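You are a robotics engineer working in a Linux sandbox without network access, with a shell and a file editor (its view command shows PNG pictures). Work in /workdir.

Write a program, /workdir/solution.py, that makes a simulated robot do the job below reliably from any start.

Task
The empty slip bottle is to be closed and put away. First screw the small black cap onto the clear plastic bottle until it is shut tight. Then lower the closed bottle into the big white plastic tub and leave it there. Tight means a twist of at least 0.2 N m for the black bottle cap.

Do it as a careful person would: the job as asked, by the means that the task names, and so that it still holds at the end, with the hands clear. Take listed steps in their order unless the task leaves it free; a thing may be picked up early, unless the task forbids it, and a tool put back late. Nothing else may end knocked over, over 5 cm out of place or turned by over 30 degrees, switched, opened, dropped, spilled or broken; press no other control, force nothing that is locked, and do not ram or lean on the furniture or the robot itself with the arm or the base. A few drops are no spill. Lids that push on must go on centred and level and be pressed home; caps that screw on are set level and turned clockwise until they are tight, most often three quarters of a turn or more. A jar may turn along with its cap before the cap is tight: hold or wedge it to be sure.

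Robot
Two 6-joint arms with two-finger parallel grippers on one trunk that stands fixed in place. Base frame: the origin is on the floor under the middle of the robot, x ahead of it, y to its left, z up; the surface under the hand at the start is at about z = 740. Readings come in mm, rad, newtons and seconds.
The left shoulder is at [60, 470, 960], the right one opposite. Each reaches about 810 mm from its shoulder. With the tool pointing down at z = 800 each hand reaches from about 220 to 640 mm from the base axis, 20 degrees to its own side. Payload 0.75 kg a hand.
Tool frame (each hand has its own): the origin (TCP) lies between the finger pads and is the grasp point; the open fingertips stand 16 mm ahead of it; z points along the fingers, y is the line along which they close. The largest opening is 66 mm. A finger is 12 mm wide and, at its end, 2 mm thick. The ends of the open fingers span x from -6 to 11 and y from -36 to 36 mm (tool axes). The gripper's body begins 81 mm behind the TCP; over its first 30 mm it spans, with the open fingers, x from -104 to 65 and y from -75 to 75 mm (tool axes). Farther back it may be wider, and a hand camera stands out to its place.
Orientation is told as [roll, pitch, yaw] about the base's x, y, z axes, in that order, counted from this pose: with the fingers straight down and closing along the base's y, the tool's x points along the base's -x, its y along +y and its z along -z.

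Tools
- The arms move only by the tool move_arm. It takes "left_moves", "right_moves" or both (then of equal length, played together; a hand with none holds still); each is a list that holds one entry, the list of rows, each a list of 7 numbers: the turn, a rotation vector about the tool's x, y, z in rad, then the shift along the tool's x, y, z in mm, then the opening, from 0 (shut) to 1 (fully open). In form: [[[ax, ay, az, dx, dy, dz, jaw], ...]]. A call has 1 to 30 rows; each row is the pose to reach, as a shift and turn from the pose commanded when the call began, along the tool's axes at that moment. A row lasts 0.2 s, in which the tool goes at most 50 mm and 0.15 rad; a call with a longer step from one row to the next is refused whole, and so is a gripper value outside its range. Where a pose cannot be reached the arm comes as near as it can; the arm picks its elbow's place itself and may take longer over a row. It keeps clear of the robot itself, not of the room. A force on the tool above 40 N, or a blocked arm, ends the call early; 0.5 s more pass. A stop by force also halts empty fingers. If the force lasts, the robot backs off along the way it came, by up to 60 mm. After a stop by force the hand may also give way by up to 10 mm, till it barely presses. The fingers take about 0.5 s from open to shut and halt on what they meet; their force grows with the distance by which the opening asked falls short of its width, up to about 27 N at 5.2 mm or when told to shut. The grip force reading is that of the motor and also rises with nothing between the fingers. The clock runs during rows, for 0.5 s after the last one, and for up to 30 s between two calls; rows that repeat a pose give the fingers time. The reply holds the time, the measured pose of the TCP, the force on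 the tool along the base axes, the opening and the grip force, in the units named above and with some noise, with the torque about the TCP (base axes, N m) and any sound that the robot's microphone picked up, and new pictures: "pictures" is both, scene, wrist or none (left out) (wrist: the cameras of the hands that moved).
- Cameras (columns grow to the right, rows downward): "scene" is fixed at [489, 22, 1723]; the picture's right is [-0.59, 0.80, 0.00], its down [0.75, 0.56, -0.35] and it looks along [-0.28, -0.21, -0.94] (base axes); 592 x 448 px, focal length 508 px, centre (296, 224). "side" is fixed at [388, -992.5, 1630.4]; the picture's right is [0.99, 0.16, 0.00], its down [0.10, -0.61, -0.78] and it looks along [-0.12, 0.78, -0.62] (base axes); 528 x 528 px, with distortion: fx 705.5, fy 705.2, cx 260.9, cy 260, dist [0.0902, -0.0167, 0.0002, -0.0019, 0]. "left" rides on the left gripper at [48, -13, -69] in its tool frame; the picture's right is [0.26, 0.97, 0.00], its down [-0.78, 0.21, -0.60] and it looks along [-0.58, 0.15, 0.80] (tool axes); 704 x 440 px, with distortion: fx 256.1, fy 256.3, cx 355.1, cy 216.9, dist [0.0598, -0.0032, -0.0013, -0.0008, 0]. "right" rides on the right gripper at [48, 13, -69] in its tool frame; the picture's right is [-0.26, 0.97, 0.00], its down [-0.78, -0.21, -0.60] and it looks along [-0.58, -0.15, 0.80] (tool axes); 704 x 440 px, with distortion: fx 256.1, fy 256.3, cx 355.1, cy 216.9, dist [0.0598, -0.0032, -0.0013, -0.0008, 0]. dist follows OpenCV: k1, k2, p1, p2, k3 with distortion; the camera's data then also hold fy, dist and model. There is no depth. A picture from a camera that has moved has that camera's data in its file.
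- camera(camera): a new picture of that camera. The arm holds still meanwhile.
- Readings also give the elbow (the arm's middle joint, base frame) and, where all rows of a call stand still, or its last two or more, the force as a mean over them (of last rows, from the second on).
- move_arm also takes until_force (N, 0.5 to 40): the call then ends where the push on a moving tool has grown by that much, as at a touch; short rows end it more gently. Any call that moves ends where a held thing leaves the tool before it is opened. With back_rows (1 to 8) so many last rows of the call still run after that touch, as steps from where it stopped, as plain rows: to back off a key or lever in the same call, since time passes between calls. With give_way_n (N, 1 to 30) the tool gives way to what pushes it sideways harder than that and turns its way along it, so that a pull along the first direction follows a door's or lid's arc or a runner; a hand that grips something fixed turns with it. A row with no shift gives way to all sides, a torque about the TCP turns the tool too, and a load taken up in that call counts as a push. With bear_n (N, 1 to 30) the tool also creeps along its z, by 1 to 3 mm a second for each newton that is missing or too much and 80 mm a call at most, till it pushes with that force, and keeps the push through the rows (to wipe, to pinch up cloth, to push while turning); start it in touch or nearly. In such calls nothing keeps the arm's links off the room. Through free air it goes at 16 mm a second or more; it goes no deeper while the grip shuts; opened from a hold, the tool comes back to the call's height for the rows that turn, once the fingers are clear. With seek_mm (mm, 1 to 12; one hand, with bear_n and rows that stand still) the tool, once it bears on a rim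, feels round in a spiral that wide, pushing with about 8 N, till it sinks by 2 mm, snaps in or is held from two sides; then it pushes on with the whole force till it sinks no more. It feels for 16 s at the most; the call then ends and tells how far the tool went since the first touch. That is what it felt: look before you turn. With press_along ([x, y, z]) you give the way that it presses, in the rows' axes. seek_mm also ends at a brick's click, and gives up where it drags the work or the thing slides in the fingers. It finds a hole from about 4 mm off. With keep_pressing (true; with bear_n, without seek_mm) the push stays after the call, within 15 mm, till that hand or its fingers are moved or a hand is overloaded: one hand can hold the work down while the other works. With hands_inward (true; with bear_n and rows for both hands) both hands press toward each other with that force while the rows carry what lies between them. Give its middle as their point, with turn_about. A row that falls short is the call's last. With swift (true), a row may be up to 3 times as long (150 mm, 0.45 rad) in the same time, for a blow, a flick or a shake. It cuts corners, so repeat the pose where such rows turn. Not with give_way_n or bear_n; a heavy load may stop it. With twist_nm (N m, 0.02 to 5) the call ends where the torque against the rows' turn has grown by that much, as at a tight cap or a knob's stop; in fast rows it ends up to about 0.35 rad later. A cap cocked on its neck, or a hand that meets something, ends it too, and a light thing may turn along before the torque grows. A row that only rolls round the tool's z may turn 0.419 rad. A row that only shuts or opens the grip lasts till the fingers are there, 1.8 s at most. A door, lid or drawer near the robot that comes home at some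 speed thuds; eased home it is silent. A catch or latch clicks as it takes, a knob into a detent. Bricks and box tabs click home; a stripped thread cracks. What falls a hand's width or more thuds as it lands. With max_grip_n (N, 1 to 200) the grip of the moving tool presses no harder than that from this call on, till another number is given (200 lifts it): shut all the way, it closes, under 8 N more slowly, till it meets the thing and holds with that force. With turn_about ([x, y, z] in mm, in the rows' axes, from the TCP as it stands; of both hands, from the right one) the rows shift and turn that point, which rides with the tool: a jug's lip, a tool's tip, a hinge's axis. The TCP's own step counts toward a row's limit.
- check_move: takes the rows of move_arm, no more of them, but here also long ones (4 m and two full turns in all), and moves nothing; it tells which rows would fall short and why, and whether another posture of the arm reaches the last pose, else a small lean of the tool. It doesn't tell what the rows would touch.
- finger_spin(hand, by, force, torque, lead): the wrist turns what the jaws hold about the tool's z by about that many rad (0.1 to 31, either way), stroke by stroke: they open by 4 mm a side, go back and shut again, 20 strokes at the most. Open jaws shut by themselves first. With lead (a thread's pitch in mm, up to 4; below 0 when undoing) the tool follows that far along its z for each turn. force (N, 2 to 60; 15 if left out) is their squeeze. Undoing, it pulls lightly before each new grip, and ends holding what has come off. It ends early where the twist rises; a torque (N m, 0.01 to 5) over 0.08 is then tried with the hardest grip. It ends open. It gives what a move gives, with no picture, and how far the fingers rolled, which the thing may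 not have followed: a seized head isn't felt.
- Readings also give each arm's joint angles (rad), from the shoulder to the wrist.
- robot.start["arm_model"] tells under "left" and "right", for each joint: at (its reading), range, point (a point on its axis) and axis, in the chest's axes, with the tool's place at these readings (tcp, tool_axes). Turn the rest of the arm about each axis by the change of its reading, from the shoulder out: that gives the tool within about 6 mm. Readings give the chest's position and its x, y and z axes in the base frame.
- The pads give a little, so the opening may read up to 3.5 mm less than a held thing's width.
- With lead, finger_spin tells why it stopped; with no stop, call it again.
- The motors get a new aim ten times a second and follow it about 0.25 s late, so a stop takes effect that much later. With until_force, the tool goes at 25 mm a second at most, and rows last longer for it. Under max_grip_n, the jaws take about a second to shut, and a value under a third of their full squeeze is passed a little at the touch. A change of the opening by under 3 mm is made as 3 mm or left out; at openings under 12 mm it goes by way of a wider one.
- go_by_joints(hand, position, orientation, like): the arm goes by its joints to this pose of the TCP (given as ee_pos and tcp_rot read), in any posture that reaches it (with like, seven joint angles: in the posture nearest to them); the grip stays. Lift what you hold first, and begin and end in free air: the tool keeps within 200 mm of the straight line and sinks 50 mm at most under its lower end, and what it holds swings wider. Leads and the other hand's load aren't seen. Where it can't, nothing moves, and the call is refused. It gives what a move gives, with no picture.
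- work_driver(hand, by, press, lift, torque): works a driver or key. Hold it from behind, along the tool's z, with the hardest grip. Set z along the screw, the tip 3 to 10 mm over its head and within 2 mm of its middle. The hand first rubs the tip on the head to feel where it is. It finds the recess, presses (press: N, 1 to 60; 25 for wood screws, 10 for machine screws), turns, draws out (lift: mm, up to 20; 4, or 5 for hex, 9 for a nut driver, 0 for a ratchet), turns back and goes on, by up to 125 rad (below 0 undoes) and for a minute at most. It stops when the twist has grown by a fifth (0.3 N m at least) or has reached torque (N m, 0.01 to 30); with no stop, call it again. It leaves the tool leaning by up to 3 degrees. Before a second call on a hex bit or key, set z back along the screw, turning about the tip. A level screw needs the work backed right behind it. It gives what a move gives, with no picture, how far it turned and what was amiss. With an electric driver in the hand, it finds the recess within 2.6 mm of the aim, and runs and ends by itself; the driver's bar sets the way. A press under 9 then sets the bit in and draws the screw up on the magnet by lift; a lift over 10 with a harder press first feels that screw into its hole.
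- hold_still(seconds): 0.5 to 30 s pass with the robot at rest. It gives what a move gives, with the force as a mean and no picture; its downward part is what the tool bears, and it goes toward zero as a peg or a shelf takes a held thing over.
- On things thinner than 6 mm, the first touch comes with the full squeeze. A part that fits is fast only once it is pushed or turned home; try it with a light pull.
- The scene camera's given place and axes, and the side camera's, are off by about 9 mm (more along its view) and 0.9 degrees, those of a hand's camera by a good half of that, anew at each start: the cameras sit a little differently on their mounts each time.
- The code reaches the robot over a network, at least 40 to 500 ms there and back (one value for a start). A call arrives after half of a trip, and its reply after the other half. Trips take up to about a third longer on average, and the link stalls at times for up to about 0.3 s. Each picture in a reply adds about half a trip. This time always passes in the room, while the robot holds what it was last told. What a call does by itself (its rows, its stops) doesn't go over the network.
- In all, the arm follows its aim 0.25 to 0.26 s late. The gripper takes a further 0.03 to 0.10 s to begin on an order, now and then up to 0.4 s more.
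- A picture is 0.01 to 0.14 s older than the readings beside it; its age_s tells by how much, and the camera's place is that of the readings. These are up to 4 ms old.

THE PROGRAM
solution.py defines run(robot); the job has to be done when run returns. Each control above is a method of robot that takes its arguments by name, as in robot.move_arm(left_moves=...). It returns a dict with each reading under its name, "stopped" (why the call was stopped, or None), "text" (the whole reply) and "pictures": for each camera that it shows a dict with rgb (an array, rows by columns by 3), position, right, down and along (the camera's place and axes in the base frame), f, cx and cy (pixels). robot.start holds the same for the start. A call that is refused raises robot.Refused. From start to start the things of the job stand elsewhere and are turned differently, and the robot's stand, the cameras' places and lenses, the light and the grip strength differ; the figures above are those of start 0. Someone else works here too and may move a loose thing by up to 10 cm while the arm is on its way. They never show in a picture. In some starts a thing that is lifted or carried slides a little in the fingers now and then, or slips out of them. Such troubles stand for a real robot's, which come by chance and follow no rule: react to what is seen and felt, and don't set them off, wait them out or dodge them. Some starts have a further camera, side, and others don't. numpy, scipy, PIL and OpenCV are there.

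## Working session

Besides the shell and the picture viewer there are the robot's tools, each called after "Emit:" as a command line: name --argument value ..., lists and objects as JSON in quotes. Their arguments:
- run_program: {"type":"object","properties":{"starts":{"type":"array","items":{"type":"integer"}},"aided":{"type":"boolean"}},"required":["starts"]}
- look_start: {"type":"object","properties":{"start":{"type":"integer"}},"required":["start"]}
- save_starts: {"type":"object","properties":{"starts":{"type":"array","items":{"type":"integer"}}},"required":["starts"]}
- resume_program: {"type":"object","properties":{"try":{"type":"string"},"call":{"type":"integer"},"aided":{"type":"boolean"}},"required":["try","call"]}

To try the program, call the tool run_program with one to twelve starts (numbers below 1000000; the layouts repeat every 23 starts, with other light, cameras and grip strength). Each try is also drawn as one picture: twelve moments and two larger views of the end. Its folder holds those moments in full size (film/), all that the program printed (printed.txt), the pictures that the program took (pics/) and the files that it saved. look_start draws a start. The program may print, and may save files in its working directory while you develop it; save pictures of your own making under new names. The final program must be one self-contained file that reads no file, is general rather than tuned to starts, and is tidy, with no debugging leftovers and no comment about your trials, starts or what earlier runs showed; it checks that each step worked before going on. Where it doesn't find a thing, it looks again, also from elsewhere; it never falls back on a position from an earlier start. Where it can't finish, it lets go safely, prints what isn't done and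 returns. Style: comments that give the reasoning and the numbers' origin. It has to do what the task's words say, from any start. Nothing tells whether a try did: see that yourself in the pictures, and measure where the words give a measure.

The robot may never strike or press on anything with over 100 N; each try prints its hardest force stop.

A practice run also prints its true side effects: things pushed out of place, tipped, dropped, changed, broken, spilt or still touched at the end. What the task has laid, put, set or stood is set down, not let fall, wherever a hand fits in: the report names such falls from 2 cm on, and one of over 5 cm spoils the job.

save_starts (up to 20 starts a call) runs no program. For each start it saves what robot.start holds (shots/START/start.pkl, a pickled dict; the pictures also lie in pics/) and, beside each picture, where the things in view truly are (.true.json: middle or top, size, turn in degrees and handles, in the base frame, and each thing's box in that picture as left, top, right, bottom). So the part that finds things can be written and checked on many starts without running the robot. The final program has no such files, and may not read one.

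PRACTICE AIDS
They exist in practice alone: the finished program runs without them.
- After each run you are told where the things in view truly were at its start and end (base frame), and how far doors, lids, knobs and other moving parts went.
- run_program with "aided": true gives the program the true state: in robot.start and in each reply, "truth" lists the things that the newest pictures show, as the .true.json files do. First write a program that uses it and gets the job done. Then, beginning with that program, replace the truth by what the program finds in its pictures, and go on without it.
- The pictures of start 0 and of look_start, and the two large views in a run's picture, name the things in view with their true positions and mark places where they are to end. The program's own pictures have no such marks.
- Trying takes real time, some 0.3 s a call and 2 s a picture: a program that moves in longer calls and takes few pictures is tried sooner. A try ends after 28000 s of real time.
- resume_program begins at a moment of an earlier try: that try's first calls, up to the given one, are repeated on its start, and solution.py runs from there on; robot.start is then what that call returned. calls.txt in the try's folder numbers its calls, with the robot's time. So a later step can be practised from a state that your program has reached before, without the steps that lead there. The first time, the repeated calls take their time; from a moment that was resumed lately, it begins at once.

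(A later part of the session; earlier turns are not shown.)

```bash
cd /workdir; cat src/a_head.py src/b_vision.py
```

```text
"""Screw the black cap onto the clear bottle, then stand the bottle in the white tub.

Units are mm, rad and N in the base frame unless a name says otherwise.

The arms' readings are several mm and degrees off, by an amount that changes with the
posture but little between neighbouring poses. So every close move is aimed at the place
at which the hand's own camera shows the thing: the error is then the same in the
measurement and in the move, and it cancels.

The bottle is as wide as the jaws open, so no hand can hold its body. Instead the hand that
turns the cap also presses the bottle onto the table, whose friction holds it still.
"""
import cv2
import numpy as np
from scipy.ndimage import gaussian_filter1d, map_coordinates
from scipy.spatial.transform import Rotation

UP = np.array([0.0, 0.0, 1.0])
DOWNWARD = np.diag([-1.0, 1.0, -1.0])   # tool axes at roll = pitch = yaw = 0
TABLE_Z = 739.0                         # given as "about 740"
OPEN = 66.0                             # largest opening


class Setback(Exception):
    """A step did not work out; the job goes on from a fresh look at the table."""


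def unit(v):
    return v / np.linalg.norm(v, axis=-1, keepdims=True)


def turn(rotvec):
    return Rotation.from_rotvec(rotvec).as_matrix()


def rotvec(matrix):
    return Rotation.from_matrix(matrix).as_rotvec()


def angle(a, b):
    return np.arccos(np.clip(unit(a) @ unit(b), -1, 1))


def swing(a, b):
    """The shortest rotation that takes direction a to direction b."""
    normal = np.cross(unit(a), unit(b))
    size = np.linalg.norm(normal)
    return turn(normal * angle(a, b) / size) if size > 1e-9 else np.eye(3)


def flat(v):
    return float(np.hypot(v[0], v[1]))


def on_table(place):
    return np.array([place[0], place[1], TABLE_Z])
# ---------------------------------------------------------------------------------------
# Seeing. All three things are bodies of revolution of known size, so the outline in a
# single picture gives a thing's place and its axis.
# ---------------------------------------------------------------------------------------

class Shape:
    """A body of revolution: convex parts, each a list of (radius, height) from the foot up.

    rings are further circles that show as edges, as (radius, height, sign); the sign of an
    edge is +1 where its outside is brighter, -1 where its inside is, 0 where either may be.
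    """

    def __init__(self, parts, height, contrast, sign=1, rings=(), mouth=None, lid=None):
        self.parts, self.height, self.contrast = parts, height, contrast
        self.sign, self.rings, self.mouth, self.lid = sign, rings, mouth, lid

    def outline(self, foot, axis, eye, step):
        """Edge points seen from eye, about step apart, with tangents, outward ways, signs."""
        frame = swing(UP, axis)
        eye = frame.T @ (eye - foot)
        far, bearing = max(flat(eye), 1e-6), np.arctan2(eye[1], eye[0])
        rows = []   # radius, height, bearing, rise of the tangent (r, z; 0, 0 = round), sign

        def circle(radius):
            count = max(12, int(2 * np.pi * radius / step))
            return bearing + (np.arange(count) + 0.5) * 2 * np.pi / count

        def facing(low, high, theta):
            return ((high[1] - low[1]) * (far * np.cos(theta - bearing) - low[0])
                    - (high[0] - low[0]) * (eye[2] - low[1])) > 0

        for part, closed_top in self.parts:
            full = [(0, part[0][1])] + part + [(0, part[-1][1])]
            for (r0, z0), (r1, z1) in zip(part, part[1:]):   # where the view grazes a wall
                cosine = (r0 + (r1 - r0) * (eye[2] - z0) / (z1 - z0)) / far
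                if abs(cosine) < 1:
                    off = np.arccos(cosine)
                    sight = unit(np.array([far - r0 * cosine, r0 * np.sin(off), eye[2] - z0]))
                    wall = np.array([(r1 - r0) * cosine, -(r1 - r0) * np.sin(off), z1 - z0])
                    count = int(round(np.linalg.norm(np.cross(wall, sight)) / step))
                    for t in (np.arange(count) + 0.5) / max(count, 1):
                        for theta in (bearing - off, bearing + off):
                            rows.append((r0 + t * (r1 - r0), z0 + t * (z1 - z0), theta,
                                         r1 - r0, z1 - z0, self.sign))
            for i in range(1, len(full) - (1 if closed_top else 2)):   # where it grazes a rim
                theta = circle(full[i][0])
                edge = facing(full[i - 1], full[i], theta) != facing(full[i], full[i + 1], theta)
                rows += [(*full[i], t, 0, 0, self.sign) for t in theta[edge]]
        for radius, height, sign in self.rings:
            theta = circle(radius)
            if not self.mouth:   # only the near side of a top differs from the silhouette
                theta = theta[far * np.cos(theta - bearing) > 1.3 * radius]
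            rows += [(radius, height, t, 0, 0, sign) for t in theta]

        radius, height, theta, rise_r, rise_z, sign = np.array(rows).reshape(-1, 6).T
        out = np.c_[np.cos(theta), np.sin(theta), 0 * theta]
        points = out * radius[:, None] + height[:, None] * UP
        round_ = (rise_z == 0)[:, None]
        tangents = np.where(round_, np.cross(UP, out), out * rise_r[:, None] + rise_z[:, None] * UP)

        def crossing(level):
            t = (level - height) / (eye[2] - height)
            return np.linalg.norm((points + t[:, None] * (eye - points))[:, :2], axis=1)

        seen = np.ones(len(points), bool)
        if self.mouth:   # a ring on the floor shows only through the mouth
            seen = (radius != self.rings[0][0]) | (crossing(self.height) < self.mouth - 3)
        if self.lid:     # the cap hides what lies behind it
            wide, low, high = self.lid
            seen = (height >= low) | (np.minimum(crossing(low), crossing(high)) > wide + 1.5)
        return (points[seen] @ frame.T + foot, unit(tangents[seen]) @ frame.T,
                out[seen] @ frame.T, sign[seen])


# Sizes are measured from pictures of the things. contrast is the step in log brightness per
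# pixel that counts as a clear edge: the bottle shows only as a thin dark line.
BODY = [(31.3, 0), (33, 3.3), (33, 85), (32.2, 89), (17, 113)]
CAP_R, CAP_H, NECK_R, BOTTLE_H, CLOSED_H = 19.5, 16.0, 17.0, 130.0, 133.5
TUB_R, TUB_H, TUB_FLOOR_R, TUB_FLOOR = 87.0, 131.0, 71.5, 5.0
BOTTLE = Shape([(BODY, False), ([(NECK_R, 113), (NECK_R, BOTTLE_H)], False)], BOTTLE_H, 0.02)
CAP = Shape([([(CAP_R, 0), (CAP_R, CAP_H - 0.5)], True)], CAP_H, 0.05,
            rings=[(CAP_R - 0.5, CAP_H, -1)])
CLOSED = Shape([(BODY, False), ([(CAP_R, CLOSED_H - CAP_H), (CAP_R, CLOSED_H - 0.5)], True)],
               CLOSED_H, 0.02, lid=(CAP_R, CLOSED_H - CAP_H, CLOSED_H))
TUB = Shape([([(73.5, 0), (TUB_R, TUB_H)], True)], TUB_H, 0.05, sign=0,
            rings=[(TUB_FLOOR_R, TUB_FLOOR, 1)], mouth=TUB_R)

# A finger's end in the tool frame, measured in the hand cameras' pictures: its corners
# along x, its reach along z, its thickness, and the slopes (x, y per mm back) of the two
# long edges that the camera sees as its outline.
TIP_X, TIP_Z, TIP_THICK = (8.0, -2.0), 17.0, 1.35
OUTER_SLOPE, INNER_SLOPE = (0.208, 0.413), (-0.348, 0.094)


def finger_corners(width, side, back):
    """A finger's outline from its outer edge round the tip to its inner edge."""
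    y = width / 2
    corners = np.array([
        [TIP_X[0] + back * OUTER_SLOPE[0], y + TIP_THICK + back * OUTER_SLOPE[1], TIP_Z - back],
        [TIP_X[0], y + TIP_THICK, TIP_Z], [TIP_X[0], y, TIP_Z], [TIP_X[1], y, TIP_Z],
        [TIP_X[1] + back * INNER_SLOPE[0], y + back * INNER_SLOPE[1], TIP_Z - back]])
    return corners * [1, side, 1]


class Sighting:
    """Where a thing seems to stand, which way its axis points and how well the outline fits."""

    def __init__(self, foot, axis, score=0.0, share=0.0):
        self.foot, self.axis = np.array(foot, float), unit(np.array(axis, float))
        self.score, self.share = score, share

    def at(self, height):
        return self.foot + height * self.axis

    def moved(self, rotation, shift):
        return Sighting(rotation @ self.foot + shift, rotation @ self.axis, self.score, self.share)

    def merit(self):
        """The score, discounted where less than 60 % of the outline is in view."""
        return self.score * min(1.0, self.share / 0.6)


class View:
    """One picture with its camera."""

    def __init__(self, picture):
        self.eye = np.array(picture["position"], float)
        u, _, vt = np.linalg.svd(np.array([picture[k] for k in ("right", "down", "along")]).T)
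        self.axes = u @ vt
        self.focal = np.array([picture["f"], picture.get("fy", picture["f"])])
        self.centre = np.array([picture["cx"], picture["cy"]])
        self.dist = picture.get("dist", np.zeros(5))
        self.rgb = picture["rgb"]
        logs = np.log(self.rgb.astype(np.float32) + 8)
        # Log brightness makes edges alike in any light. The table is brown and the things
        # are neutral, so some red-minus-blue is added for them to stand out the more.
        warmth = cv2.GaussianBlur(logs[..., 0] - logs[..., 2], (0, 0), 0.7)
        self.grey = cv2.GaussianBlur(logs.mean(2) + 0.5 * warmth, (0, 0), 0.7)
        self.free = np.zeros(self.grey.shape, np.uint8)   # 1 where nothing of the hand shows
        self.free[3:-3, 3:-3] = 1

    def project(self, points):
        local = (points - self.eye) @ self.axes
        depth = np.maximum(local[..., 2], 1.0)
        x, y = np.clip(local[..., 0] / depth, -2, 2), np.clip(local[..., 1] / depth, -2, 2)
        k1, k2, p1, p2, k3 = self.dist
        r2 = x * x + y * y
        gain = 1 + r2 * (k1 + r2 * (k2 + r2 * k3))
        bent = np.stack([x * gain + 2 * p1 * x * y + p2 * (r2 + 2 * x * x),
                         y * gain + p1 * (r2 + 2 * y * y) + 2 * p2 * x * y], -1)
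        return bent * self.focal + self.centre

    def cover(self, pixels, margin=4):
        """Leave the convex hull of these pixels out of all fits."""
        hull = cv2.convexHull(np.round(pixels).astype(np.int32))
        cv2.fillConvexPoly(self.free, hull, 0)
        cv2.polylines(self.free, [hull], True, 0, 2 * margin)

    def cells(self, pixels):
        rows, columns = self.free.shape
        return (np.clip(np.rint(pixels[..., 1]).astype(int), 0, rows - 1),
                np.clip(np.rint(pixels[..., 0]).astype(int), 0, columns - 1))

    def edges(self, points, tangents, outward):
        """The pixels of edge points, their outward normals, and how far each moves along its
        normal for a mm along the base's x, y and z."""
        pixels = self.project(points)
        slopes = np.stack([self.project(points + 0.01 * e) - pixels for e in np.eye(3)], -1) / 0.01
        along = np.einsum("nij,nj->ni", slopes, tangents)
        normals = unit(np.c_[along[:, 1], -along[:, 0]] + 1e-12)
        gains = np.einsum("ni,nij->nj", normals, slopes)
        flip = np.where((gains * outward).sum(1) < 0, -1.0, 1.0)[:, None]
        return pixels, normals * flip, gains * flip

    def profiles(self, pixels, normals, signs, reach):
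        """Edge strength across each edge point, every quarter pixel out to +-reach."""
        offsets = np.arange(-reach - 0.5, reach + 0.51, 0.25)
        across = pixels[:, None] + offsets[:, None] * normals[:, None]
        sideways = np.c_[-normals[:, 1], normals[:, 0]][:, None]
        # Three parallel lines are averaged against the grain; the difference between the
        # outer two tells of an edge that runs some other way.
        lines = [map_coordinates(self.grey, (across + k * sideways).T[::-1], order=1,
                                 mode="nearest").T for k in (-1.5, 0, 1.5)]
        mean = sum(lines) / 3
        step = mean[:, 4:] - mean[:, :-4]
        step = np.where(signs[:, None] == 0, np.abs(step), step * signs[:, None])
        step -= np.abs(lines[2] - lines[0])[:, 2:-2] / 3
        return offsets[2:-2], np.maximum(step, 0) * self.free[self.cells(across[:, 2:-2])]

    def match(self, model, move, state, prior, contrast, reach):
        """Fit a model's edges to the picture. Returns the state, the score and the visible share.

        model(state) gives the edge points, tangents, outward ways, signs, the point that turns
        are taken about, and the state's present distance from the prior; move(state, d) shifts
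        and turns it by the six numbers d; prior is the inverse of the guess's covariance.
        """
        draws = np.random.default_rng(0).standard_normal((6000, 6))
        draws[0] = 0
        # Random trials get near the best fit from afar, then least squares finish it.
        stages = [(r, True) for r in (reach, reach, reach / 2, reach / 2, 3) if r >= 3]
        for span, rough in stages + [(2.5, False), (2, False), (2, False), (2, False), (4, None)]:
            points, tangents, outward, signs, pivot, drift = model(state)
            pixels, normals, gains = self.edges(points, tangents, outward)
            seen = self.free[self.cells(pixels)] > 0
            if seen.sum() < 12:
                return state, 0.0, 0.0
            jac = np.c_[gains, np.cross(points - pivot, gains)][seen]
            offsets, steps = self.profiles(pixels[seen], normals[seen], signs[seen], round(span))
            strength = np.tanh(steps / contrast)
            if rough is None:
                # An outline is an edge with a quiet outside; clutter has edges everywhere.
                on, off = strength[:, np.abs(offsets) <= 0.75], strength[:, offsets >= 3]
                return state, on.max(1).mean() - 0.5 * off.mean(), seen.mean()
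            if rough:
                smooth = gaussian_filter1d(strength, max(span / 2, 2), axis=1, mode="constant")
                smooth[:, [0, -1]] = 0
                scatter = np.linalg.inv(jac.T @ jac / len(jac) / (span / 5) ** 2 + prior)
                trials = draws @ np.linalg.cholesky(scatter).T
                index = np.clip(np.rint((trials @ jac.T - offsets[0]) * 4).astype(int),
                                0, len(offsets) - 1)
                merit = smooth[np.arange(len(jac)), index].mean(1)
                merit -= 0.004 * ((trials + drift) @ prior * (trials + drift)).sum(1)
                change = trials[np.argmax(merit)]
            else:
                pull = steps ** 3 * np.exp(-0.5 * np.square(offsets / (span / 2)))
                misses = (pull * offsets).sum(1) / (pull.sum(1) + 1e-15)
                weights = strength.max(1) ** 2 / (1 + np.square(misses / (span / 4)))
                # Errors along an outline go together, so a point counts as 0.7 px, not less.
                weighted = jac.T * weights / 0.7 ** 2
                change = np.linalg.solve(weighted @ jac + prior, weighted @ misses - prior @ drift)
            state = move(state, change)

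    def fit(self, shape, guess, shift=(30, 30, 12), tilt=0.06, reach=12, axes=np.eye(3)):
        """Refine a guess that is good to about shift along and tilt about these axes."""
        middle = shape.height / 2
        step = np.linalg.norm(guess.at(middle) - self.eye) / self.focal[0] * 3   # 3 px apart

        def model(s):
            drift = np.r_[s.at(middle) - guess.at(middle), np.cross(guess.axis, s.axis)]
            return *shape.outline(s.foot, s.axis, self.eye, step), s.at(middle), drift

        def move(s, d):
            axis = turn(d[3:]) @ s.axis
            return Sighting(s.at(middle) + d[:3] - middle * axis, axis)

        root = np.kron(np.eye(2), axes) / np.r_[shift, np.ones(3) * tilt]
        found, score, share = self.match(model, move, guess, root @ root.T, shape.contrast, reach)
        return Sighting(found.foot, found.axis, score, share)

    def scan(self, shape, low, high, level, axis=UP):
        """Score the outline on a grid of places between two corners, standing on this level."""
        slope = [cv2.Sobel(self.grey, cv2.CV_32F, *d) / 8 for d in ((1, 0), (0, 1))]
        maps = []
        for theta in np.arange(16) * np.pi / 8:
            c, s = np.cos(theta), np.sin(theta)
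            step = c * slope[0] + s * slope[1] - np.abs(c * slope[1] - s * slope[0])
            maps.append(cv2.dilate(np.tanh(np.maximum(step, 0) / shape.contrast), np.ones((3, 3))))
        maps = np.array(maps, np.float32)
        maps = np.concatenate([maps, np.maximum(maps, np.roll(maps, 8, 0))])   # either sign
        maps = (maps - [cv2.blur(m, (15, 15)) for m in maps]) * self.free
        # The outline changes slowly with the place, so one serves a tile of 30 mm.
        tile = np.mgrid[-15:15:2.5, -15:15:2.5].reshape(2, -1).T
        tile = np.c_[tile, np.zeros(len(tile))]
        places, scores = [], []
        for x in np.arange(low[0] + 15, high[0] + 15, 30):
            for y in np.arange(low[1] + 15, high[1] + 15, 30):
                foot = np.array([x, y, level])
                *edge, signs = shape.outline(foot, axis, self.eye, shape.height / 50 + 3)
                if len(signs) < 12:
                    continue
                pixels, normals, _ = self.edges(*edge)
                if self.free[self.cells(pixels)].mean() < 0.15:
                    continue
                bins = np.rint(np.arctan2(normals[:, 1], normals[:, 0]) * 8 / np.pi).astype(int)
                bins = (bins + 8 * (signs < 0)) % 16 + 16 * (signs == 0)
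                rows, columns = self.cells(self.project(edge[0] + tile[:, None]))
                seen = self.free[rows, columns].mean(1)
                scores.append(maps[bins, rows, columns].mean(1) / np.sqrt(np.maximum(seen, 0.4)))
                places.append(foot + tile)
        if not places:
            return np.zeros((0, 3)), np.zeros(0)
        return np.concatenate(places), np.concatenate(scores)

    def search(self, shape, low, high, level=TABLE_Z, axis=UP, tilt=0.06, count=4):
        """The likeliest places of a thing between two corners, best first."""
        places, scores = self.scan(shape, low, high, level, axis)
        found = []
        while len(found) < count and len(scores):
            best = places[np.argmax(scores)]
            reach = np.clip(16 * self.focal[0] / np.linalg.norm(best - self.eye), 3, 16)
            found.append(self.fit(shape, Sighting(best, axis), tilt=tilt,
                                  reach=reach if tilt > 0.03 else 3))
            others = np.linalg.norm(places - best, axis=1) > 20
            places, scores = places[others], scores[others]
        return sorted(found, key=Sighting.merit, reverse=True)

    def clutter(self, places, radius):
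        """The strongest edge within radius of each place: low where the table is bare."""
        soft = cv2.GaussianBlur(self.grey, (0, 0), 1.0)
        edges = np.hypot(cv2.Sobel(soft, cv2.CV_32F, 1, 0), cv2.Sobel(soft, cv2.CV_32F, 0, 1)) / 8
        edges[self.free == 0] = np.inf
        disc = [(x, y, 0) for x in range(-radius, radius + 1, 4)
                for y in range(-radius, radius + 1, 4) if np.hypot(x, y) <= radius]
        return edges[self.cells(self.project(places[:, None] + disc))].max(1)

    def locate_camera(self):
        """Where a hand camera really sits, from its view of the two open fingers' ends.

        The camera's given place has to be in the tool frame, and so is the result.
        """
        points, tangents, outward = [], [], []
        for side in (-1, 1):
            corners = finger_corners(OPEN, side, 45)
            for i, count in ((0, 14), (2, 6), (3, 14)):
                a, b = corners[i], corners[i + 1]
                for t in np.linspace(0.1, 0.9, count):
                    point = a + t * (b - a)
                    points.append(point)
                    tangents.append(unit(b - a))
                    outward.append(point - corners.mean(0) * [1, 1, 0] - [0, 0, min(point[2], 7)])
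        points, tangents, outward = np.array(points), np.array(tangents), np.array(outward)

        # Moving the fingers one way looks like moving the camera the other way.
        def model(s):
            moved = (points - self.eye) @ turn(s[3:]).T + self.eye + s[:3]
            return moved, tangents, outward, np.ones(len(points)), self.eye, s

        prior = np.diag(np.r_[6, 6, 6, 0.006, 0.006, 0.006] ** -2)   # the mounts' errors as given
        fits = [self.match(model, np.add, np.r_[x, y, z, 0, 0, 0], prior, 0.1, 20)
                for x, z in ((-6, 6), (0, 0), (6, -6)) for y in (-4, 4)]
        state, score, _ = max(fits, key=lambda f: f[1])
        back = turn(-state[3:])
        return self.eye - back @ state[:3], back @ self.axes, score

    def cover_fingers(self, tcp, axes, width):
        for side in (-1, 1):
            # Behind 55 mm a finger bulges outward and then runs off the picture.
            bulge = np.array([[22, width / 2 + 36, -36], [22, width / 2 + 60, -60],
                              [-30, width / 2 + 4, -65]]) * [1, side, 1]
            corners = np.vstack([finger_corners(width, side, 55), bulge])
            self.cover(self.project(corners @ axes.T + tcp))

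    def cover_thing(self, shape, thing):
        self.cover(self.project(shape.outline(thing.foot, thing.axis, self.eye, 2)[0]))
```

```bash
cd /workdir; cat src/c_arm.py src/d_plan.py
```

```text
# ---------------------------------------------------------------------------------------
# Moving. Each joint sticks until its command leads it by some mrad, which at the tool is
# up to 15 mm. Paths are therefore planned in joint angles, each joint is given that lead in
# the direction it is to go, and the lead is learnt from the moves as they are made.
# ---------------------------------------------------------------------------------------

JOINTS = [0, 1, 3, 4, 5, 6]   # the third reading is a dummy: its range is zero
# First guess of the lead for going down / up in angle: waist, shoulder, elbow, forearm,
# wrist, roll. The shoulder needs most when it lifts the arm.
FIRST_LEADS = np.array([[-2, -28, -3, -2, -4, -1], [2, 11, 5, 2, 1, 1]]) / 1000
LEAD_SPREAD = np.array([6, 18, 12, 8, 10, 8]) / 1000   # how far friction can take it from that
# Changes smaller than this (about 0.5 mm at the tool) are not worth a reversal of the joint.
LEAST_CHANGE = np.array([1, 1.5, 1.5, 2.5, 2.5, 5]) / 1000
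STIFFNESS = 300e3   # N mm per rad of shoulder and elbow: force readings against their lag
WRIST_BACK = 200.0  # from the TCP to the wrist's centre, after the arm model
ROLL_LIMIT = 2.8    # the roll joint ends at 3.05


class Arm:
    """One arm with its gripper and its camera."""

    def __init__(self, robot, name):
        self.robot, self.name = robot, name
        start = robot.start
        model = start["arm_model"][name]
        origin, chest = np.array(start["chest position"]), np.array(start["chest axes"])
        self.zero = np.array(model["at"])[JOINTS]
        self.limits = np.array(model["range"])[JOINTS]
        self.pivots = np.array(model["point"])[JOINTS] @ chest + origin
        self.hinges = unit(np.array(model["axis"])[JOINTS] @ chest)
        self.zero_tcp = np.array(model["tcp"]) @ chest + origin
        self.zero_axes = Rotation.from_matrix((np.array(model["tool_axes"]) @ chest).T).as_matrix()
        self.roll_sign = np.sign(self.hinges[5] @ self.zero_axes[:, 2])
        self.shoulder = self.pivots[1]
        self.leads = FIRST_LEADS.copy()
        self.skew = np.eye(3)   # takes the tool's axes as they are read to the true ones
        self.read(start)
        self.command = self.joints.copy()
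        self.jaw = 1.0
        self.backdrops = []     # pictures of the open fingers
        self.lens = None        # the camera's place and axes in the tool frame

    def read(self, reply):
        def get(key):
            return np.array(reply[f"{self.name}_{key}"], float)

        as_read = Rotation.from_euler("xyz", get("tcp_rot")).as_matrix() @ DOWNWARD
        self.tcp, self.axes = get("ee_pos"), self.skew @ as_read
        self.force, self.width = get("ft_force"), float(get("gripper_width"))
        self.twist = -get("torque") @ as_read[:, 2]   # N m against a clockwise turn
        # The pose is read to finer steps than the angles are.
        self.joints = self.solve(self.tcp, as_read, get("joint angles")[JOINTS])

    def forward(self, joints):
        """The tool's place and axes at these angles, and each joint's point and axis."""
        rotation, shift = np.eye(3), np.zeros(3)
        pivots, hinges = [], []
        turns = turn(self.hinges * (joints - self.zero)[:, None])
        for pivot, hinge, step in zip(self.pivots, self.hinges, turns):
            pivots.append(rotation @ pivot + shift)
            hinges.append(rotation @ hinge)
            shift = shift + rotation @ (pivot - step @ pivot)
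            rotation = rotation @ step
        return (rotation @ self.zero_tcp + shift, rotation @ self.zero_axes,
                np.array(pivots), np.array(hinges))

    def solve(self, tcp, axes, joints):
        """The angles that come nearest to a pose, starting from these."""
        for _ in range(40):
            place, frame, pivots, hinges = self.forward(joints)
            error = np.r_[tcp - place, WRIST_BACK * rotvec(axes @ frame.T)]
            if np.linalg.norm(error) < 0.02:
                break
            jac = np.c_[np.cross(hinges, place - pivots), WRIST_BACK * hinges].T
            change = np.linalg.solve(jac.T @ jac + 4 * np.eye(6), jac.T @ error)
            joints = np.clip(joints + change * min(1.0, 0.3 / np.abs(change).max()), *self.limits.T)
        return joints

    def stretch(self, tcp, axes):
        """How far the wrist is from the shoulder in this pose; the straight arm has 605 mm."""
        return np.linalg.norm(tcp - WRIST_BACK * self.skew.T @ axes[:, 2] - self.shoulder)

    def facing(self, place, lean=0.0, roll=0.0):
        """Tool axes with the fingers leaning outward from straight down, and the camera
        looking away from the shoulder over this place, or roll to the left of that."""
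        bearing = np.arctan2(place[1] - self.shoulder[1], place[0] - self.shoulder[0])
        return turn((bearing + roll) * UP) @ turn([0, -lean, 0]) @ DOWNWARD

    def send(self, rows, pictures="none", **options):
        reply = self.robot.move_arm(**{f"{self.name}_moves": [np.array(rows, float).tolist()]},
                                    pictures=pictures, **options)
        self.read(reply)
        if reply["stopped"]:
            self.command = self.joints.copy()   # a stop leaves the command at the tool
            raise Setback(f"the {self.name} arm was stopped: {reply['stopped']}")
        return reply

    def drive(self, commands):
        """Command these joint angles, a row each, and the last twice for the arm to settle."""
        commands = [*commands, commands[-1]]
        while commands:
            tcp, axes = self.forward(self.command)[:2]
            rows, last = [], self.command
            while commands and len(rows) < 30:
                # Split what is longer than a row may be: 50 mm and 0.15 rad.
                before, after = self.forward(last), self.forward(commands[0])
                size = max(np.linalg.norm(after[0] - before[0]) / 47,
                           np.linalg.norm(rotvec(after[1] @ before[1].T)) / 0.14)
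                last = commands.pop(0) if size <= 1 else last + (commands[0] - last) / np.ceil(size)
                place, frame = self.forward(last)[:2]
                rows.append([*rotvec(axes.T @ frame), *(axes.T @ (place - tcp)), self.jaw])
            self.send(rows)
            self.command = last

    def move(self, tcp, axes=None, pace=40, touching=False):
        """Go straight to a pose at pace mm a row; the last rows slow down."""
        axes = self.axes if axes is None else axes
        if self.stretch(tcp, axes) > 600:
            raise Setback(f"the {self.name} arm does not reach that far")
        shift, spin = tcp - self.tcp, rotvec(axes @ self.axes.T)
        count = max(np.linalg.norm(shift) / pace, np.linalg.norm(spin) / 0.13, 0.1)
        short = [back for back in (0, 0.1, 0.35, 0.8, *np.arange(1.5, count)) if back < count]
        held, joints = self.joints.copy(), self.joints
        command, heading, commands = self.command, np.zeros(6), []
        for part in 1 - np.array(short[::-1]) / count:
            frame = self.skew.T @ turn(spin * part) @ self.axes
            joints = self.solve(self.tcp + shift * part, frame, joints)
            moving = np.abs(joints - held) > np.where((joints - held) * heading > 0, 0, LEAST_CHANGE)
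            heading[moving] = np.sign(joints - held)[moving]
            held[moving] = joints[moving]
            command = np.where(moving, held + np.where(heading > 0, *self.leads[::-1]), command)
            commands.append(command)
        self.drive(commands)
        if not touching:
            self.learn(heading)

    def learn(self, heading):
        """Take half of each new lead: single readings scatter as much as the leads are large."""
        lead = self.command - self.joints
        likely = np.clip(lead, FIRST_LEADS[0] - LEAD_SPREAD, FIRST_LEADS[1] + LEAD_SPREAD)
        self.command = self.joints + likely   # more than that means the robot altered its aim
        for row, way in enumerate((-1, 1)):
            self.leads[row] += np.where(heading == way, (likely - self.leads[row]) / 2, 0)

    def rolled(self):
        """How far the hand is rolled to the left of the middle of its range."""
        return -self.roll_sign * self.joints[5]

    def roll(self, by, pace=0.4):
        """Roll the wrist alone, clockwise as seen from behind the hand, at pace rad a row."""
        count = max(1, int(np.ceil(abs(by) / pace)))
        self.send([[0, 0, by * (k + 1) / count, 0, 0, 0, self.jaw] for k in range(count)])
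        self.command = self.command + np.eye(6)[5] * by * self.roll_sign

    def bear(self, force):
        """Press straight down with about this force, or with 0 stay put without any strain.

        A command that merely lies below the tool would also push sideways; so each joint is
        offset by its own share of the force.
        """
        place, _, pivots, hinges = self.forward(self.joints)
        share = -np.cross(hinges, place - pivots)[:, 2] * force / STIFFNESS
        lead = self.leads.mean(0)
        if force:
            lead[1] = self.leads[1, 1]
        change = self.joints + lead + share - self.command
        self.drive([self.command + change * part for part in (0.4, 0.7, 0.9, 1.0)])

    def sink(self, tcp, axes, beyond=7.0, steps=3):
        """Go down to a pose and on until something stops the hand. Returns whether it did.

        The force readings hold more friction than this touch has force, but a hand that is
        held up stays several mm above its aim.
        """
        for step in range(1, steps + 1):
            aim = tcp - step * beyond * UP
            self.move(aim, axes, pace=6, touching=True)
            if self.tcp[2] - aim[2] > beyond / 2:
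                return True
        return False

    def grip(self, width):
        self.jaw = width / OPEN
        self.send([[0, 0, 0, 0, 0, 0, self.jaw]] * 2, max_grip_n=200)

    def look(self):
        """A picture from the hand's camera, with the fingers left out."""
        reply = self.send([[0, 0, 0, 0, 0, 0, self.jaw]], pictures="wrist")
        view = View(reply["pictures"][self.name])
        if self.width > OPEN - 0.5 and len(self.backdrops) < 4:
            self.calibrate(View(reply["pictures"][self.name]))
        view.eye, view.axes = self.tcp + self.axes @ self.lens[0], self.axes @ self.lens[1]
        view.cover_fingers(self.tcp, self.axes, self.width)
        return view

    def calibrate(self, view):
        """In the mean of several pictures the fingers stay sharp and all else fades."""
        self.backdrops.append(view.grey)
        as_read = self.skew.T @ self.axes
        view.eye, view.axes = as_read.T @ (view.eye - self.tcp), as_read.T @ view.axes
        view.grey = np.mean(self.backdrops, 0)
        self.lens = view.locate_camera()

    def level(self, view, thing):
        """Take a standing thing's axis for the true upright, and correct hand and view by it."""
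        fix = swing(thing.axis, UP)
        shift = self.tcp - fix @ self.tcp
        self.skew, self.axes = fix @ self.skew, fix @ self.axes
        view.eye, view.axes = fix @ view.eye + shift, fix @ view.axes
        return thing.moved(fix, shift)

    def inward(self, thing):
        """A sighting in the tool frame."""
        return thing.moved(self.axes.T, -self.axes.T @ self.tcp)

    def outward(self, thing):
        return thing.moved(self.axes, self.tcp)
# ---------------------------------------------------------------------------------------
# Planning: where the hands can reach and grip without touching anything else.
# ---------------------------------------------------------------------------------------

PAD = np.array([0.0, 0.0, 10.0])   # the middle of the last 15 mm of the pads, tool frame
# Heights over a thing's foot at which PAD grips it: the fingertips then stay 2 to 4 mm
# above the table or the cap's lower edge, or above the shoulder of the open bottle.
GRIP_HEIGHT = {CAP: 10.0, BOTTLE: 124.5, CLOSED: CLOSED_H - CAP_H + 10}
RADIUS = {CAP: 20.0, BOTTLE: 33.0, CLOSED: 33.0, TUB: 88.0}
# Each thing as a stack of cylinders (radius, height) that contains it.
BULK = {CAP: [(20, 16)], BOTTLE: [(33, 98), (27, 110), (20, 130)],
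        CLOSED: [(33, 98), (27, 110), (20, 138)], TUB: [(88, 131)]}
# The hand is a cross, not the box that is given for it. Its parts, as (x, y, z) ranges in the
# tool frame: fingers, their rail, the camera, the bracket opposite, the motor and the wrist.
HAND_PARTS = [((-10, 12), (-42, 42), (-35, 16)), ((-28, 28), (-75, 75), (-111, -35)),
              ((25, 65), (-25, 25), (-85, -55)), ((-104, -25), (-24, 24), (-130, -81)),
              ((-45, 45), (-45, 45), (-230, -111))]
HAND = np.vstack([np.stack(np.meshgrid(*(np.linspace(*span, 5) for span in box)), -1).reshape(-1, 3)
                  for box in HAND_PARTS])
EASY_STRETCH = 582.0   # leaves the elbow bent by 0.55 rad, and room for the readings' errors
HOVER = 65.0           # a first look from this far behind a grip clears what stands there
OVER_RIM = TUB_H + 28  # the bottle's foot passes over the tub at this height
# Things are put aside between the robot's own platform and the cloth that lies beyond them.
WORK_LOW, WORK_HIGH = np.array([255.0, -160.0]), np.array([470.0, 160.0])


def clearance(tcp, axes, things):
    """The least distance of the hand from the table and these things, given as shape: foot."""
    points = HAND @ axes.T + tcp
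    least = points[125:, 2].min() - TABLE_Z
    for shape, foot in things.items():
        apart = np.linalg.norm(points[:, :2] - foot[:2], axis=1)
        for radius, height in BULK[shape]:
            beside, above = apart - radius, points[:, 2] - TABLE_Z - height
            outside = np.hypot(np.maximum(beside, 0), np.maximum(above, 0))
            least = min(least, np.where(outside > 0, outside, np.maximum(beside, above)).min())
    return least


def grip_tcp(shape, foot, axes):
    return foot + GRIP_HEIGHT[shape] * UP - axes @ PAD


def posture(arm, shape, stands, lifts, others, most):
    """The lean and the roll with which a hand can hold a thing both where it stands and where
    it is lifted to, as near to upright as may be; None if there are none."""
    for lean in np.arange(0, most + 0.01, np.radians(5)):
        for roll in (0, 0.5, -0.5, 1, -1, 1.5, -1.5):
            def pose(foot):
                axes = arm.facing(foot, lean, roll)
                return grip_tcp(shape, foot, axes), axes

            if all(arm.stretch(*pose(foot)) < EASY_STRETCH for foot in lifts):
                if all(clearance(*pose(foot), others) > 12 for foot in stands):
                    return lean, roll
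            elif roll == 0:   # leaning to a side reaches still less far
                break
    return None


def cap_roll(arm, cap, others):
    """The roll of the upright hand for picking up the cap, and the clearance that it leaves.

    Where there is room the bottle is kept to one side, where the camera sees it past a finger.
    """
    def rate(roll):
        axes = arm.facing(cap, roll=roll)
        room = clearance(grip_tcp(CAP, cap, axes), axes, others)
        aside = angle(-axes[:, 0], others[BOTTLE] - cap + 1e-6)
        return min(room, 24) - 2 * abs(aside - 1.4) - 0.3 * abs(roll), roll, room

    return max(map(rate, np.arange(-2.6, 2.61, 0.1)))[1:]


def before_tub(bottle, tub):
    """Where the bottle's foot has to be as high as the rim: 35 mm before it gets there."""
    way = (bottle - tub) * [1, 1, 0]
    return tub + unit(way) * min(flat(way), RADIUS[TUB] + RADIUS[CLOSED] + 35) + OVER_RIM * UP


def stow_plan(arms, bottle, tub):
    """The arm and its posture for taking the bottle from this place into the tub, or None.

    Leaning by over 25 degrees, the camera would see too little of the tub and come near its rim.
    """
    lifts = [bottle + HOVER * UP, before_tub(bottle, tub), tub + OVER_RIM * UP]
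    plans = [(arm, posture(arm, CLOSED, [bottle], lifts, {TUB: tub}, np.radians(25)))
             for arm in arms]
    return min((plan for plan in plans if plan[1]), key=lambda plan: plan[1][0], default=None)


def free_way(shape, start, end, others):
    """Whether a thing that is barely lifted gets there, and stands there, clear of the others."""
    way = start[:2] + np.linspace(0, 1, 20)[:, None] * (end - start)[:2]
    for other, foot in others.items():
        gaps = np.linalg.norm(way - foot[:2], axis=1) - RADIUS[shape] - RADIUS[other]
        if gaps[-1] < 40 or gaps.min() < min(25, gaps[0] - 2):
            return False
    return True


def shift_plan(arms, shape, start, others, views, drawback):
    """The arm, its posture and the place for putting a thing aside.

    drawback(place) tells how ill a place suits what is to come, counted in mm of way.
    """
    grid = np.mgrid[WORK_LOW[0]:WORK_HIGH[0]:12, WORK_LOW[1]:WORK_HIGH[1]:12].reshape(2, -1).T
    places = np.array([on_table(p) for p in grid if flat(p - start[:2]) > 25
                       and free_way(shape, start, on_table(p), others)]).reshape(-1, 3)
    # What only one camera shows at a place stands in front of it, not on it. Wood grain and
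    # shadows make edges of up to 0.03; a tool that lies there makes far stronger ones.
    clutter = np.min([view.clutter(places, int(RADIUS[shape]) + 12) for view in views], 0)
    costs = np.linalg.norm(places - start, axis=1) + 6000 * np.clip(clutter - 0.03, 0, 0.1)
    best = (np.inf, None)
    for cost, place in sorted(zip(costs, places), key=lambda pair: pair[0]):
        if cost > best[0]:
            break
        cost += drawback(place)
        for arm in arms if cost < best[0] else ():
            ends = np.array([start, place])
            hold = posture(arm, shape, ends, ends + HOVER * UP, others, np.radians(45))
            if hold and cost + 100 * hold[0] < best[0]:
                best = (cost + 100 * hold[0], (arm, hold, place))
    if best[1] is None:
        raise Setback("no hand can move the thing to a better place")
    return best[1]
```

```bash
cd /workdir; cat src/e_job.py
```

```text
# ---------------------------------------------------------------------------------------
# The job.
# ---------------------------------------------------------------------------------------

NAMES = {CAP: "cap", BOTTLE: "bottle", CLOSED: "bottle", TUB: "tub"}
TABLE_LOW, TABLE_HIGH = (200, -450), (660, 340)   # all that the hands can get at
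# Where the left and the right hand look from, in turn; from the first they wait aside.
ASIDE = {"left": (270, 400, 1080), "right": (270, -430, 1080)}
OUTLOOKS = [{"left": (285, 130, 1060), "right": (285, -170, 1060)},
            {"left": (330, 330, 1030), "right": (330, -370, 1030)},
            {"left": (390, 170, 1020), "right": (390, -210, 1020)},
            {"left": (210, 200, 1080), "right": (210, -240, 1080)}]
CLEAR_Z = 955.0    # a TCP at this height passes 60 mm over all three things
LOW_LIFT = 14.0    # what is put aside is lifted just clear of the table
LEAST_SCORE = 0.45   # true outlines score 0.6 to 0.95 from close by, bare table under 0.4
CAP_SEATED = 122.0   # the cap's lower edge over the bottle's foot, as the thread takes it
CAP_HOME = CLOSED_H - CAP_H
# The table holds the bottle with about 0.015 N m for each N. The arm stops by itself at a
# reading of 40 N, and friction makes up a good part of that.
RUN_FORCE, TIGHTEN_FORCES = 12.0, (29.0, 31.0)
# 0.2 N m is asked for. The mean of four readings is good to 0.02 N m.
SURE_TWIST, LEAST_TWIST = 0.28, 0.24


class Job:
    """What is known of the things, and the steps that work on them."""

    def __init__(self, robot):
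        self.robot = robot
        self.left, self.right = self.arms = [Arm(robot, name) for name in ("left", "right")]
        self.cameras = [name for name in ("scene", "side") if name in robot.start["pictures"]]
        self.bottle = BOTTLE    # becomes CLOSED once the cap sits on it
        self.places = {}        # shape: foot
        self.doubts = []        # shapes and places at which a close look showed nothing
        self.views = []
        self.surveys = 0
        self.load = None        # arm, shape, its pose in the tool frame, where it came from
        self.free_twists = []   # twist readings with the thread running free
        self.twist = 0.0        # the greatest twist that the thread has been given
        self.stowed = False

    def others(self, shape):
        return {other: foot for other, foot in self.places.items() if other is not shape}

    # Looking ------------------------------------------------------------------------------

    def survey(self):
        """Find the things in the pictures of all cameras, from more places if need be."""
        wanted = [self.bottle, TUB] + [CAP] * (self.bottle is BOTTLE)
        votes = {shape: [] for shape in wanted}
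        self.views = []
        for _ in OUTLOOKS:
            outlook = OUTLOOKS[self.surveys % len(OUTLOOKS)]
            self.surveys += 1
            for arm in self.arms:
                self.travel(arm, np.array(outlook[arm.name], float), DOWNWARD)
            views = [View(self.robot.camera(camera=name)["pictures"][name]) for name in self.cameras]
            tilts = [0.02] * len(views) + [0.06] * len(self.arms)   # the cameras' errors
            views += [arm.look() for arm in self.arms]
            self.views += views
            for shape in wanted:
                votes[shape] += [view.search(shape, TABLE_LOW, TABLE_HIGH, tilt=tilt)
                                 for view, tilt in zip(views, tilts)]
            self.places = {shape: self.agree(shape, votes[shape]) for shape in wanted}
            missing = [NAMES[shape] for shape in wanted if self.places[shape] is None]
            if not missing:
                return
        self.places = {shape: foot for shape, foot in self.places.items() if foot is not None}
        raise Setback(f"the {' and the '.join(missing)} cannot be seen")

    def agree(self, shape, votes):
        """The place on which the views agree, to within their errors of about 40 mm."""
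        def support(centre):
            backers = [max((s for s in found if flat(s.foot - centre) < 55),
                           key=Sighting.merit, default=Sighting(centre, UP)) for found in votes]
            weights = np.array([max(s.merit() - 0.35, 1e-6) for s in backers])
            place = on_table(weights @ [s.foot for s in backers] / weights.sum())
            doubts = sum(doubted is shape and flat(place - foot) < 45 for doubted, foot in self.doubts)
            return weights.sum() * 0.6 ** doubts, weights.sum(), place

        ranked = sorted((support(s.foot) for found in votes for s in found), key=lambda r: -r[0])
        return ranked[0][2] if ranked and ranked[0][1] > 0.45 else None

    def spot(self, arm, view, shape, spread, tilt):
        """A standing thing, which should be within spread of where it was last seen."""
        place = self.places[shape]
        if spread > 20:
            found = view.search(shape, place[:2] - spread, place[:2] + spread, place[2], tilt=tilt)
        else:
            found = [view.fit(shape, Sighting(place, UP), shift=(8, 8, 8), tilt=tilt)]
        if not (found and found[0].score > LEAST_SCORE and found[0].share > 0.25
                and angle(found[0].axis, UP) < 0.2):
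            return None
        thing = arm.level(view, found[0])
        if flat(thing.foot - place) > 1.5 * spread or abs(thing.foot[2] - TABLE_Z) > 30:
            return None
        self.places[shape] = thing.foot
        return thing

    def expect(self, arm, view, shape, spread, tilt=0.06):
        thing = self.spot(arm, view, shape, spread, tilt)
        if thing is None:
            self.doubts += [(shape, self.places[shape])] * (spread > 20)
            raise Setback(f"the {NAMES[shape]} is not where it was seen before")
        return thing

    def check_load(self, view):
        """Measure how the held thing sits in the fingers; it may have slid."""
        arm, shape, held, origin = self.load
        # Between flat pads it can only slide along them and turn about the line between them.
        found = view.fit(shape, arm.outward(held), (4, 2, 4), (0.008, 0.04, 0.008), 12, arm.axes)
        if found.score < LEAST_SCORE:
            found = view.fit(shape, arm.outward(held), (10, 2, 10), (0.01, 0.25, 0.01), 30, arm.axes)
        if found.score < LEAST_SCORE:
            raise Setback(f"the {NAMES[shape]} has shifted in the fingers")
        self.load = arm, shape, arm.inward(found), origin
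        view.cover_thing(CAP, Sighting(found.at(shape.height - CAP_H), found.axis))
        return found

    # Taking and putting -------------------------------------------------------------------

    def travel(self, arm, tcp, axes, roll=0.0):
        """Go over all things to a pose whose roll is about as given."""
        if arm.tcp[2] < CLEAR_Z - 40:
            arm.move(np.r_[arm.tcp[:2], CLEAR_Z - 25], pace=25)
        if abs(arm.rolled() - roll) > 1.5:   # the shortest turn might cross the joint's stop
            arm.roll(arm.rolled() - roll)
        if np.linalg.norm(tcp - arm.tcp) > 10 or angle(axes[:, 0], arm.axes[:, 0]) > 0.15:
            arm.move(tcp, axes)

    def step_aside(self, arm):
        place = np.array(ASIDE[arm.name], float)
        self.travel(arm, place, arm.facing(place))

    def reach_for(self, arm, shape, lean=0.0, roll=0.0):
        """Bring the open fingers round a thing, looking again after each step toward it."""
        self.step_aside(self.right if arm is self.left else self.left)
        axes = arm.facing(self.places[shape], lean, roll)

        def aim(back):
            return grip_tcp(shape, self.places[shape], axes) - back * axes[:, 2]

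        backs = [HOVER, 28, 0]
        if shape is CAP:   # first over the top of the bottle, which may stand next to it
            backs = [(CLEAR_Z - 25 - aim(0)[2]) / np.cos(lean), 90, 32, 0]
        self.travel(arm, aim(backs[0]), axes, roll)
        for step, back in enumerate(backs + [0, 0]):
            if step:
                arm.move(aim(back), axes, pace=20 if back else 8, touching=not back)
            view, spread = arm.look(), 12 if step else 45
            # The flat cap tells the upright badly; the bottle does if it is in view.
            levelled = shape is CAP and self.spot(arm, view, BOTTLE, 45, 0.06)
            thing = self.expect(arm, view, shape, spread, 0.01 if levelled else 0.03 if step else 0.06)
            if clearance(aim(0), axes, self.others(shape)) < 6:
                raise Setback(f"something stands too near the {NAMES[shape]}")
            miss = axes.T @ (aim(0) - arm.tcp)
            if not back and flat(miss) < 2 and abs(miss[2]) < 2.5:
                break
        if np.linalg.norm(miss) > 5:
            raise Setback(f"the hand did not get round the {NAMES[shape]}")
        return thing

    def close_on(self, arm, shape):
        """Shut the fingers; the pads give by up to 3.5 mm."""
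        arm.grip(0)
        width = 2 * (NECK_R if shape is BOTTLE else RADIUS[CAP])
        if not width - 5 < arm.width < width + 4:
            raise Setback(f"the fingers shut to {arm.width:.0f} mm, not on the {NAMES[shape]}")

    def take(self, arm, shape, lean=0.0, roll=0.0):
        """Grip a thing, lift it clear of the table and see that it came along."""
        thing = self.reach_for(arm, shape, lean, roll)
        held = arm.inward(thing)
        self.close_on(arm, shape)
        self.load = arm, shape, held, thing.foot
        lifted = arm.tcp + LOW_LIFT * UP
        for _ in range(3):   # the grip may have left the arm under strain
            arm.move(lifted, pace=6)
            if arm.tcp[2] > lifted[2] - 5:
                break
        if self.check_load(arm.look()).foot[2] < thing.foot[2] + 3:
            raise Setback(f"the {NAMES[shape]} did not come up with the hand")

    def holding_pose(self, foot):
        """The hand's pose that has the held thing upright with its foot here."""
        arm, _, held, _ = self.load
        axes = arm.facing(foot, roll=arm.rolled())
        axes = swing(axes @ held.axis, UP) @ axes
        return foot - axes @ held.foot, axes

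    def set_down(self, foot):
        """Lower the held thing till it stands, let go and draw back. Returns its place."""
        arm, shape, held, _ = self.load
        if not arm.sink(*self.holding_pose(foot)):
            raise Setback(f"the {NAMES[shape]} found nothing to stand on")
        self.let_go(arm)
        self.places[shape] = arm.outward(held).foot
        arm.move(arm.tcp - 45 * arm.axes[:, 2], pace=15)

    def put_aside(self, shape, drawback):
        """Move a thing over the table to the place with the least drawback."""
        arm, hold, place = shift_plan(self.arms, shape, on_table(self.places[shape]),
                                      self.others(shape), self.views, drawback)
        self.take(arm, shape, *hold)
        place = np.r_[place[:2], self.load[3][2]]
        arm.move(*self.holding_pose(place + LOW_LIFT * UP), pace=14)
        self.load = *self.load[:3], place
        self.check_load(arm.look())
        self.set_down(place)
        self.expect(arm, arm.look(), shape, 15)

    # Closing ------------------------------------------------------------------------------

    def spare_reach(self, shape, foot, rise):
        """How much farther out the upright left hand could still work on a thing."""
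        axes = self.left.facing(foot)
        return EASY_STRETCH - self.left.stretch(grip_tcp(shape, foot + rise * UP, axes), axes)

    def stow_drawback(self, place):
        plan = stow_plan(self.arms, place, on_table(self.places[TUB]))
        return 250 + flat(place - self.places[TUB]) if plan is None else 150 * plan[1][0]

    def arrange(self):
        """Have cap and bottle where the upright left hand gets at them, and not too close."""
        def apart(shape, place, other):
            # 130 mm leave the hand's rail, 75 mm to a side, 20 mm from the bottle.
            return 20 * max(0, 130 - flat(place - self.places[other])) if other in self.places else 0

        def for_cap(place):
            return 20 * max(0, 20 - self.spare_reach(CAP, place, 165)) + apart(CAP, place, BOTTLE)

        def for_bottle(place):
            return (20 * max(0, 15 - self.spare_reach(self.bottle, place, HOVER))
                    + apart(self.bottle, place, CAP) + self.stow_drawback(place))

        for _ in range(4):
            loose = CAP in self.places
            if loose and self.spare_reach(CAP, self.places[CAP], 165) < 0:
                self.put_aside(CAP, for_cap)
            elif (self.spare_reach(self.bottle, self.places[self.bottle], HOVER) < 0
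                  or loose and cap_roll(self.left, self.places[CAP], self.others(CAP))[1] < 18):
                self.put_aside(self.bottle, for_bottle)
            else:
                return
        raise Setback("cap and bottle could not be brought within reach")

    def set_cap(self):
        """Pick up the cap and lower it onto the neck, with the wrist wound up for a full turn."""
        arm = self.left
        self.take(arm, CAP, roll=cap_roll(arm, self.places[CAP], self.others(CAP))[0])
        axes = arm.facing(self.places[BOTTLE], roll=ROLL_LIMIT)

        def aim(gap):
            return self.places[BOTTLE] + (BOTTLE_H + gap) * UP - axes @ self.load[2].foot

        def measure(spread):
            view = arm.look()
            self.check_load(view)
            bottle = self.expect(arm, view, BOTTLE, spread, 0.06 if spread > 20 else 0.03)
            return arm.outward(self.load[2]).foot - bottle.at(BOTTLE_H)

        self.travel(arm, aim(45), axes, ROLL_LIMIT)
        measure(45)
        for _ in range(6):
            held = self.load[2]
            if angle(held.axis, -UP) > 0.12 or flat(held.foot) > 5 or held.foot[2] > 28:
                raise Setback("the cap sits askew in the fingers")
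            # Coming from above each time keeps the joints' friction the same way round.
            for gap in (24, 14, 5):
                arm.move(aim(gap), axes, pace=8)
                offset = measure(12)
            if flat(offset) > 1.3:
                continue
            arm.sink(aim(CAP_SEATED - BOTTLE_H), axes, beyond=5, steps=1)
            arm.bear(RUN_FORCE)
            if measure(12)[2] < (CAP_SEATED - BOTTLE_H) / 2:
                self.load, self.bottle = None, CLOSED
                self.places = {CLOSED: self.places[BOTTLE], TUB: self.places[TUB]}
                return
            arm.move(arm.tcp + 12 * UP, pace=5, touching=True)
        raise Setback("the cap did not go down over the neck")

    def let_go(self, arm):
        arm.bear(0)
        self.load = None
        arm.grip(OPEN)

    def run_down(self):
        """One quick stroke of the wrist; the thread needs about 340 degrees to its seat."""
        arm = self.left
        while arm.rolled() > 0.1 - ROLL_LIMIT:
            arm.roll(min(0.6, arm.rolled() + ROLL_LIMIT), pace=0.3)
            self.free_twists.append(arm.twist)
        self.let_go(arm)
        arm.move(arm.tcp + 30 * UP, pace=15)

    def cap_height(self, view):
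        """How high the cap's lower edge is on the bottle, and how far the cap is tilted."""
        place = self.places[CLOSED]
        cap = view.fit(CAP, Sighting(place + CAP_HOME * UP, UP), shift=(4, 4, 5), tilt=0.05)
        view.cover_thing(CAP, cap)
        body = view.fit(BOTTLE, Sighting(place, UP), shift=(4, 4, 5), tilt=0.03)
        return (cap.foot - body.foot) @ body.axis, angle(cap.axis, body.axis)

    def tighten(self):
        """Turn in short steps, pressing down, till the twist is well over what is asked.

        The thread keeps the greatest twist it has had, so it does no harm if the bottle
        slips round on the table; that is also what keeps the thread from being stripped.
        """
        arm = self.left
        idle = np.median(self.free_twists or [0.1])   # friction of the wrist and of the free thread
        for _ in range(4):
            bottle = self.reach_for(arm, CLOSED, roll=ROLL_LIMIT)
            self.close_on(arm, CLOSED)
            self.load = arm, CLOSED, arm.inward(bottle), bottle.foot
            height, press, twists = arm.tcp[2], TIGHTEN_FORCES[0] - 4, []
            # Fingers that slid 10 mm down would rub on the bottle and spoil the measurement.
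            while (self.twist < SURE_TWIST and arm.rolled() > 0.6 - ROLL_LIMIT
                   and arm.tcp[2] > height - 7):
                arm.bear(press)
                push = 0
                for _ in range(3):
                    arm.roll(0.2, pace=0.1)
                    twists.append(arm.twist - idle)
                    push += arm.force[2] / 3
                self.twist = max(self.twist, sum(twists[-4:]) / 4)
                press += np.clip(TIGHTEN_FORCES[len(twists) >= 12] - push, -4, 4)
            self.let_go(arm)
            height, tilt = self.cap_height(arm.look())
            print(f"twist {self.twist:.2f} N m, cap at {height:.1f} mm, tilt {np.degrees(tilt):.1f}")
            arm.move(arm.tcp + 30 * UP, pace=15)
            if self.twist > SURE_TWIST:
                return
        if self.twist < LEAST_TWIST:
            raise Setback("the cap did not get tight")

    # Putting away -------------------------------------------------------------------------

    def stow(self):
        """Lift the bottle by its cap and stand it in the middle of the tub."""
        for _ in range(3):
            plan = stow_plan(self.arms, self.places[CLOSED], on_table(self.places[TUB]))
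            if plan:
                break
            self.put_aside(CLOSED, self.stow_drawback)
        else:
            raise Setback("no hand reaches both the bottle and the tub")
        arm, hold = plan
        self.take(arm, CLOSED, *hold)
        arm.move(*self.holding_pose(before_tub(self.load[3], on_table(self.places[TUB]))), pace=25)
        for step, rise in enumerate((OVER_RIM, OVER_RIM - 15, 80, 25)):
            arm.move(*self.holding_pose(self.places[TUB] + rise * UP), pace=20)
            view = arm.look()
            self.check_load(view)
            self.expect(arm, view, TUB, 15 if step else 60, 0.03)
        self.set_down(self.places[TUB] + TUB_FLOOR * UP)
        self.stowed = True
        self.expect(arm, arm.look(), CLOSED, 15)

    # The whole ----------------------------------------------------------------------------

    def recover(self):
        """Put back what a hand still holds, open the fingers and draw back."""
        if self.load and self.load[0].width > 25:
            arm, shape, _, origin = self.load
            here = arm.outward(self.load[2]).foot
            if flat(here - origin) > 15:
                for place in (here, origin):
                    arm.move(*self.holding_pose(np.r_[place[:2], origin[2] + OVER_RIM]), pace=20)
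            if np.linalg.norm(here - origin) > LOW_LIFT:
                arm.move(*self.holding_pose(origin + LOW_LIFT * UP), pace=20)
            self.set_down(origin)
        self.load = None
        for arm in self.arms:
            if arm.jaw < 1:
                self.let_go(arm)

    def work(self):
        self.survey()
        if self.twist < LEAST_TWIST:
            self.arrange()
            if self.bottle is BOTTLE:
                self.set_cap()
                self.run_down()
            self.tighten()
        self.stow()


def run(robot):
    job = Job(robot)
    for _ in range(8):
        try:
            job.recover()
            if not job.stowed:
                job.work()
            break
        except (Setback, robot.Refused) as why:
            print(f"Setback: {why}")
    for arm in job.arms:
        job.step_aside(arm)
```

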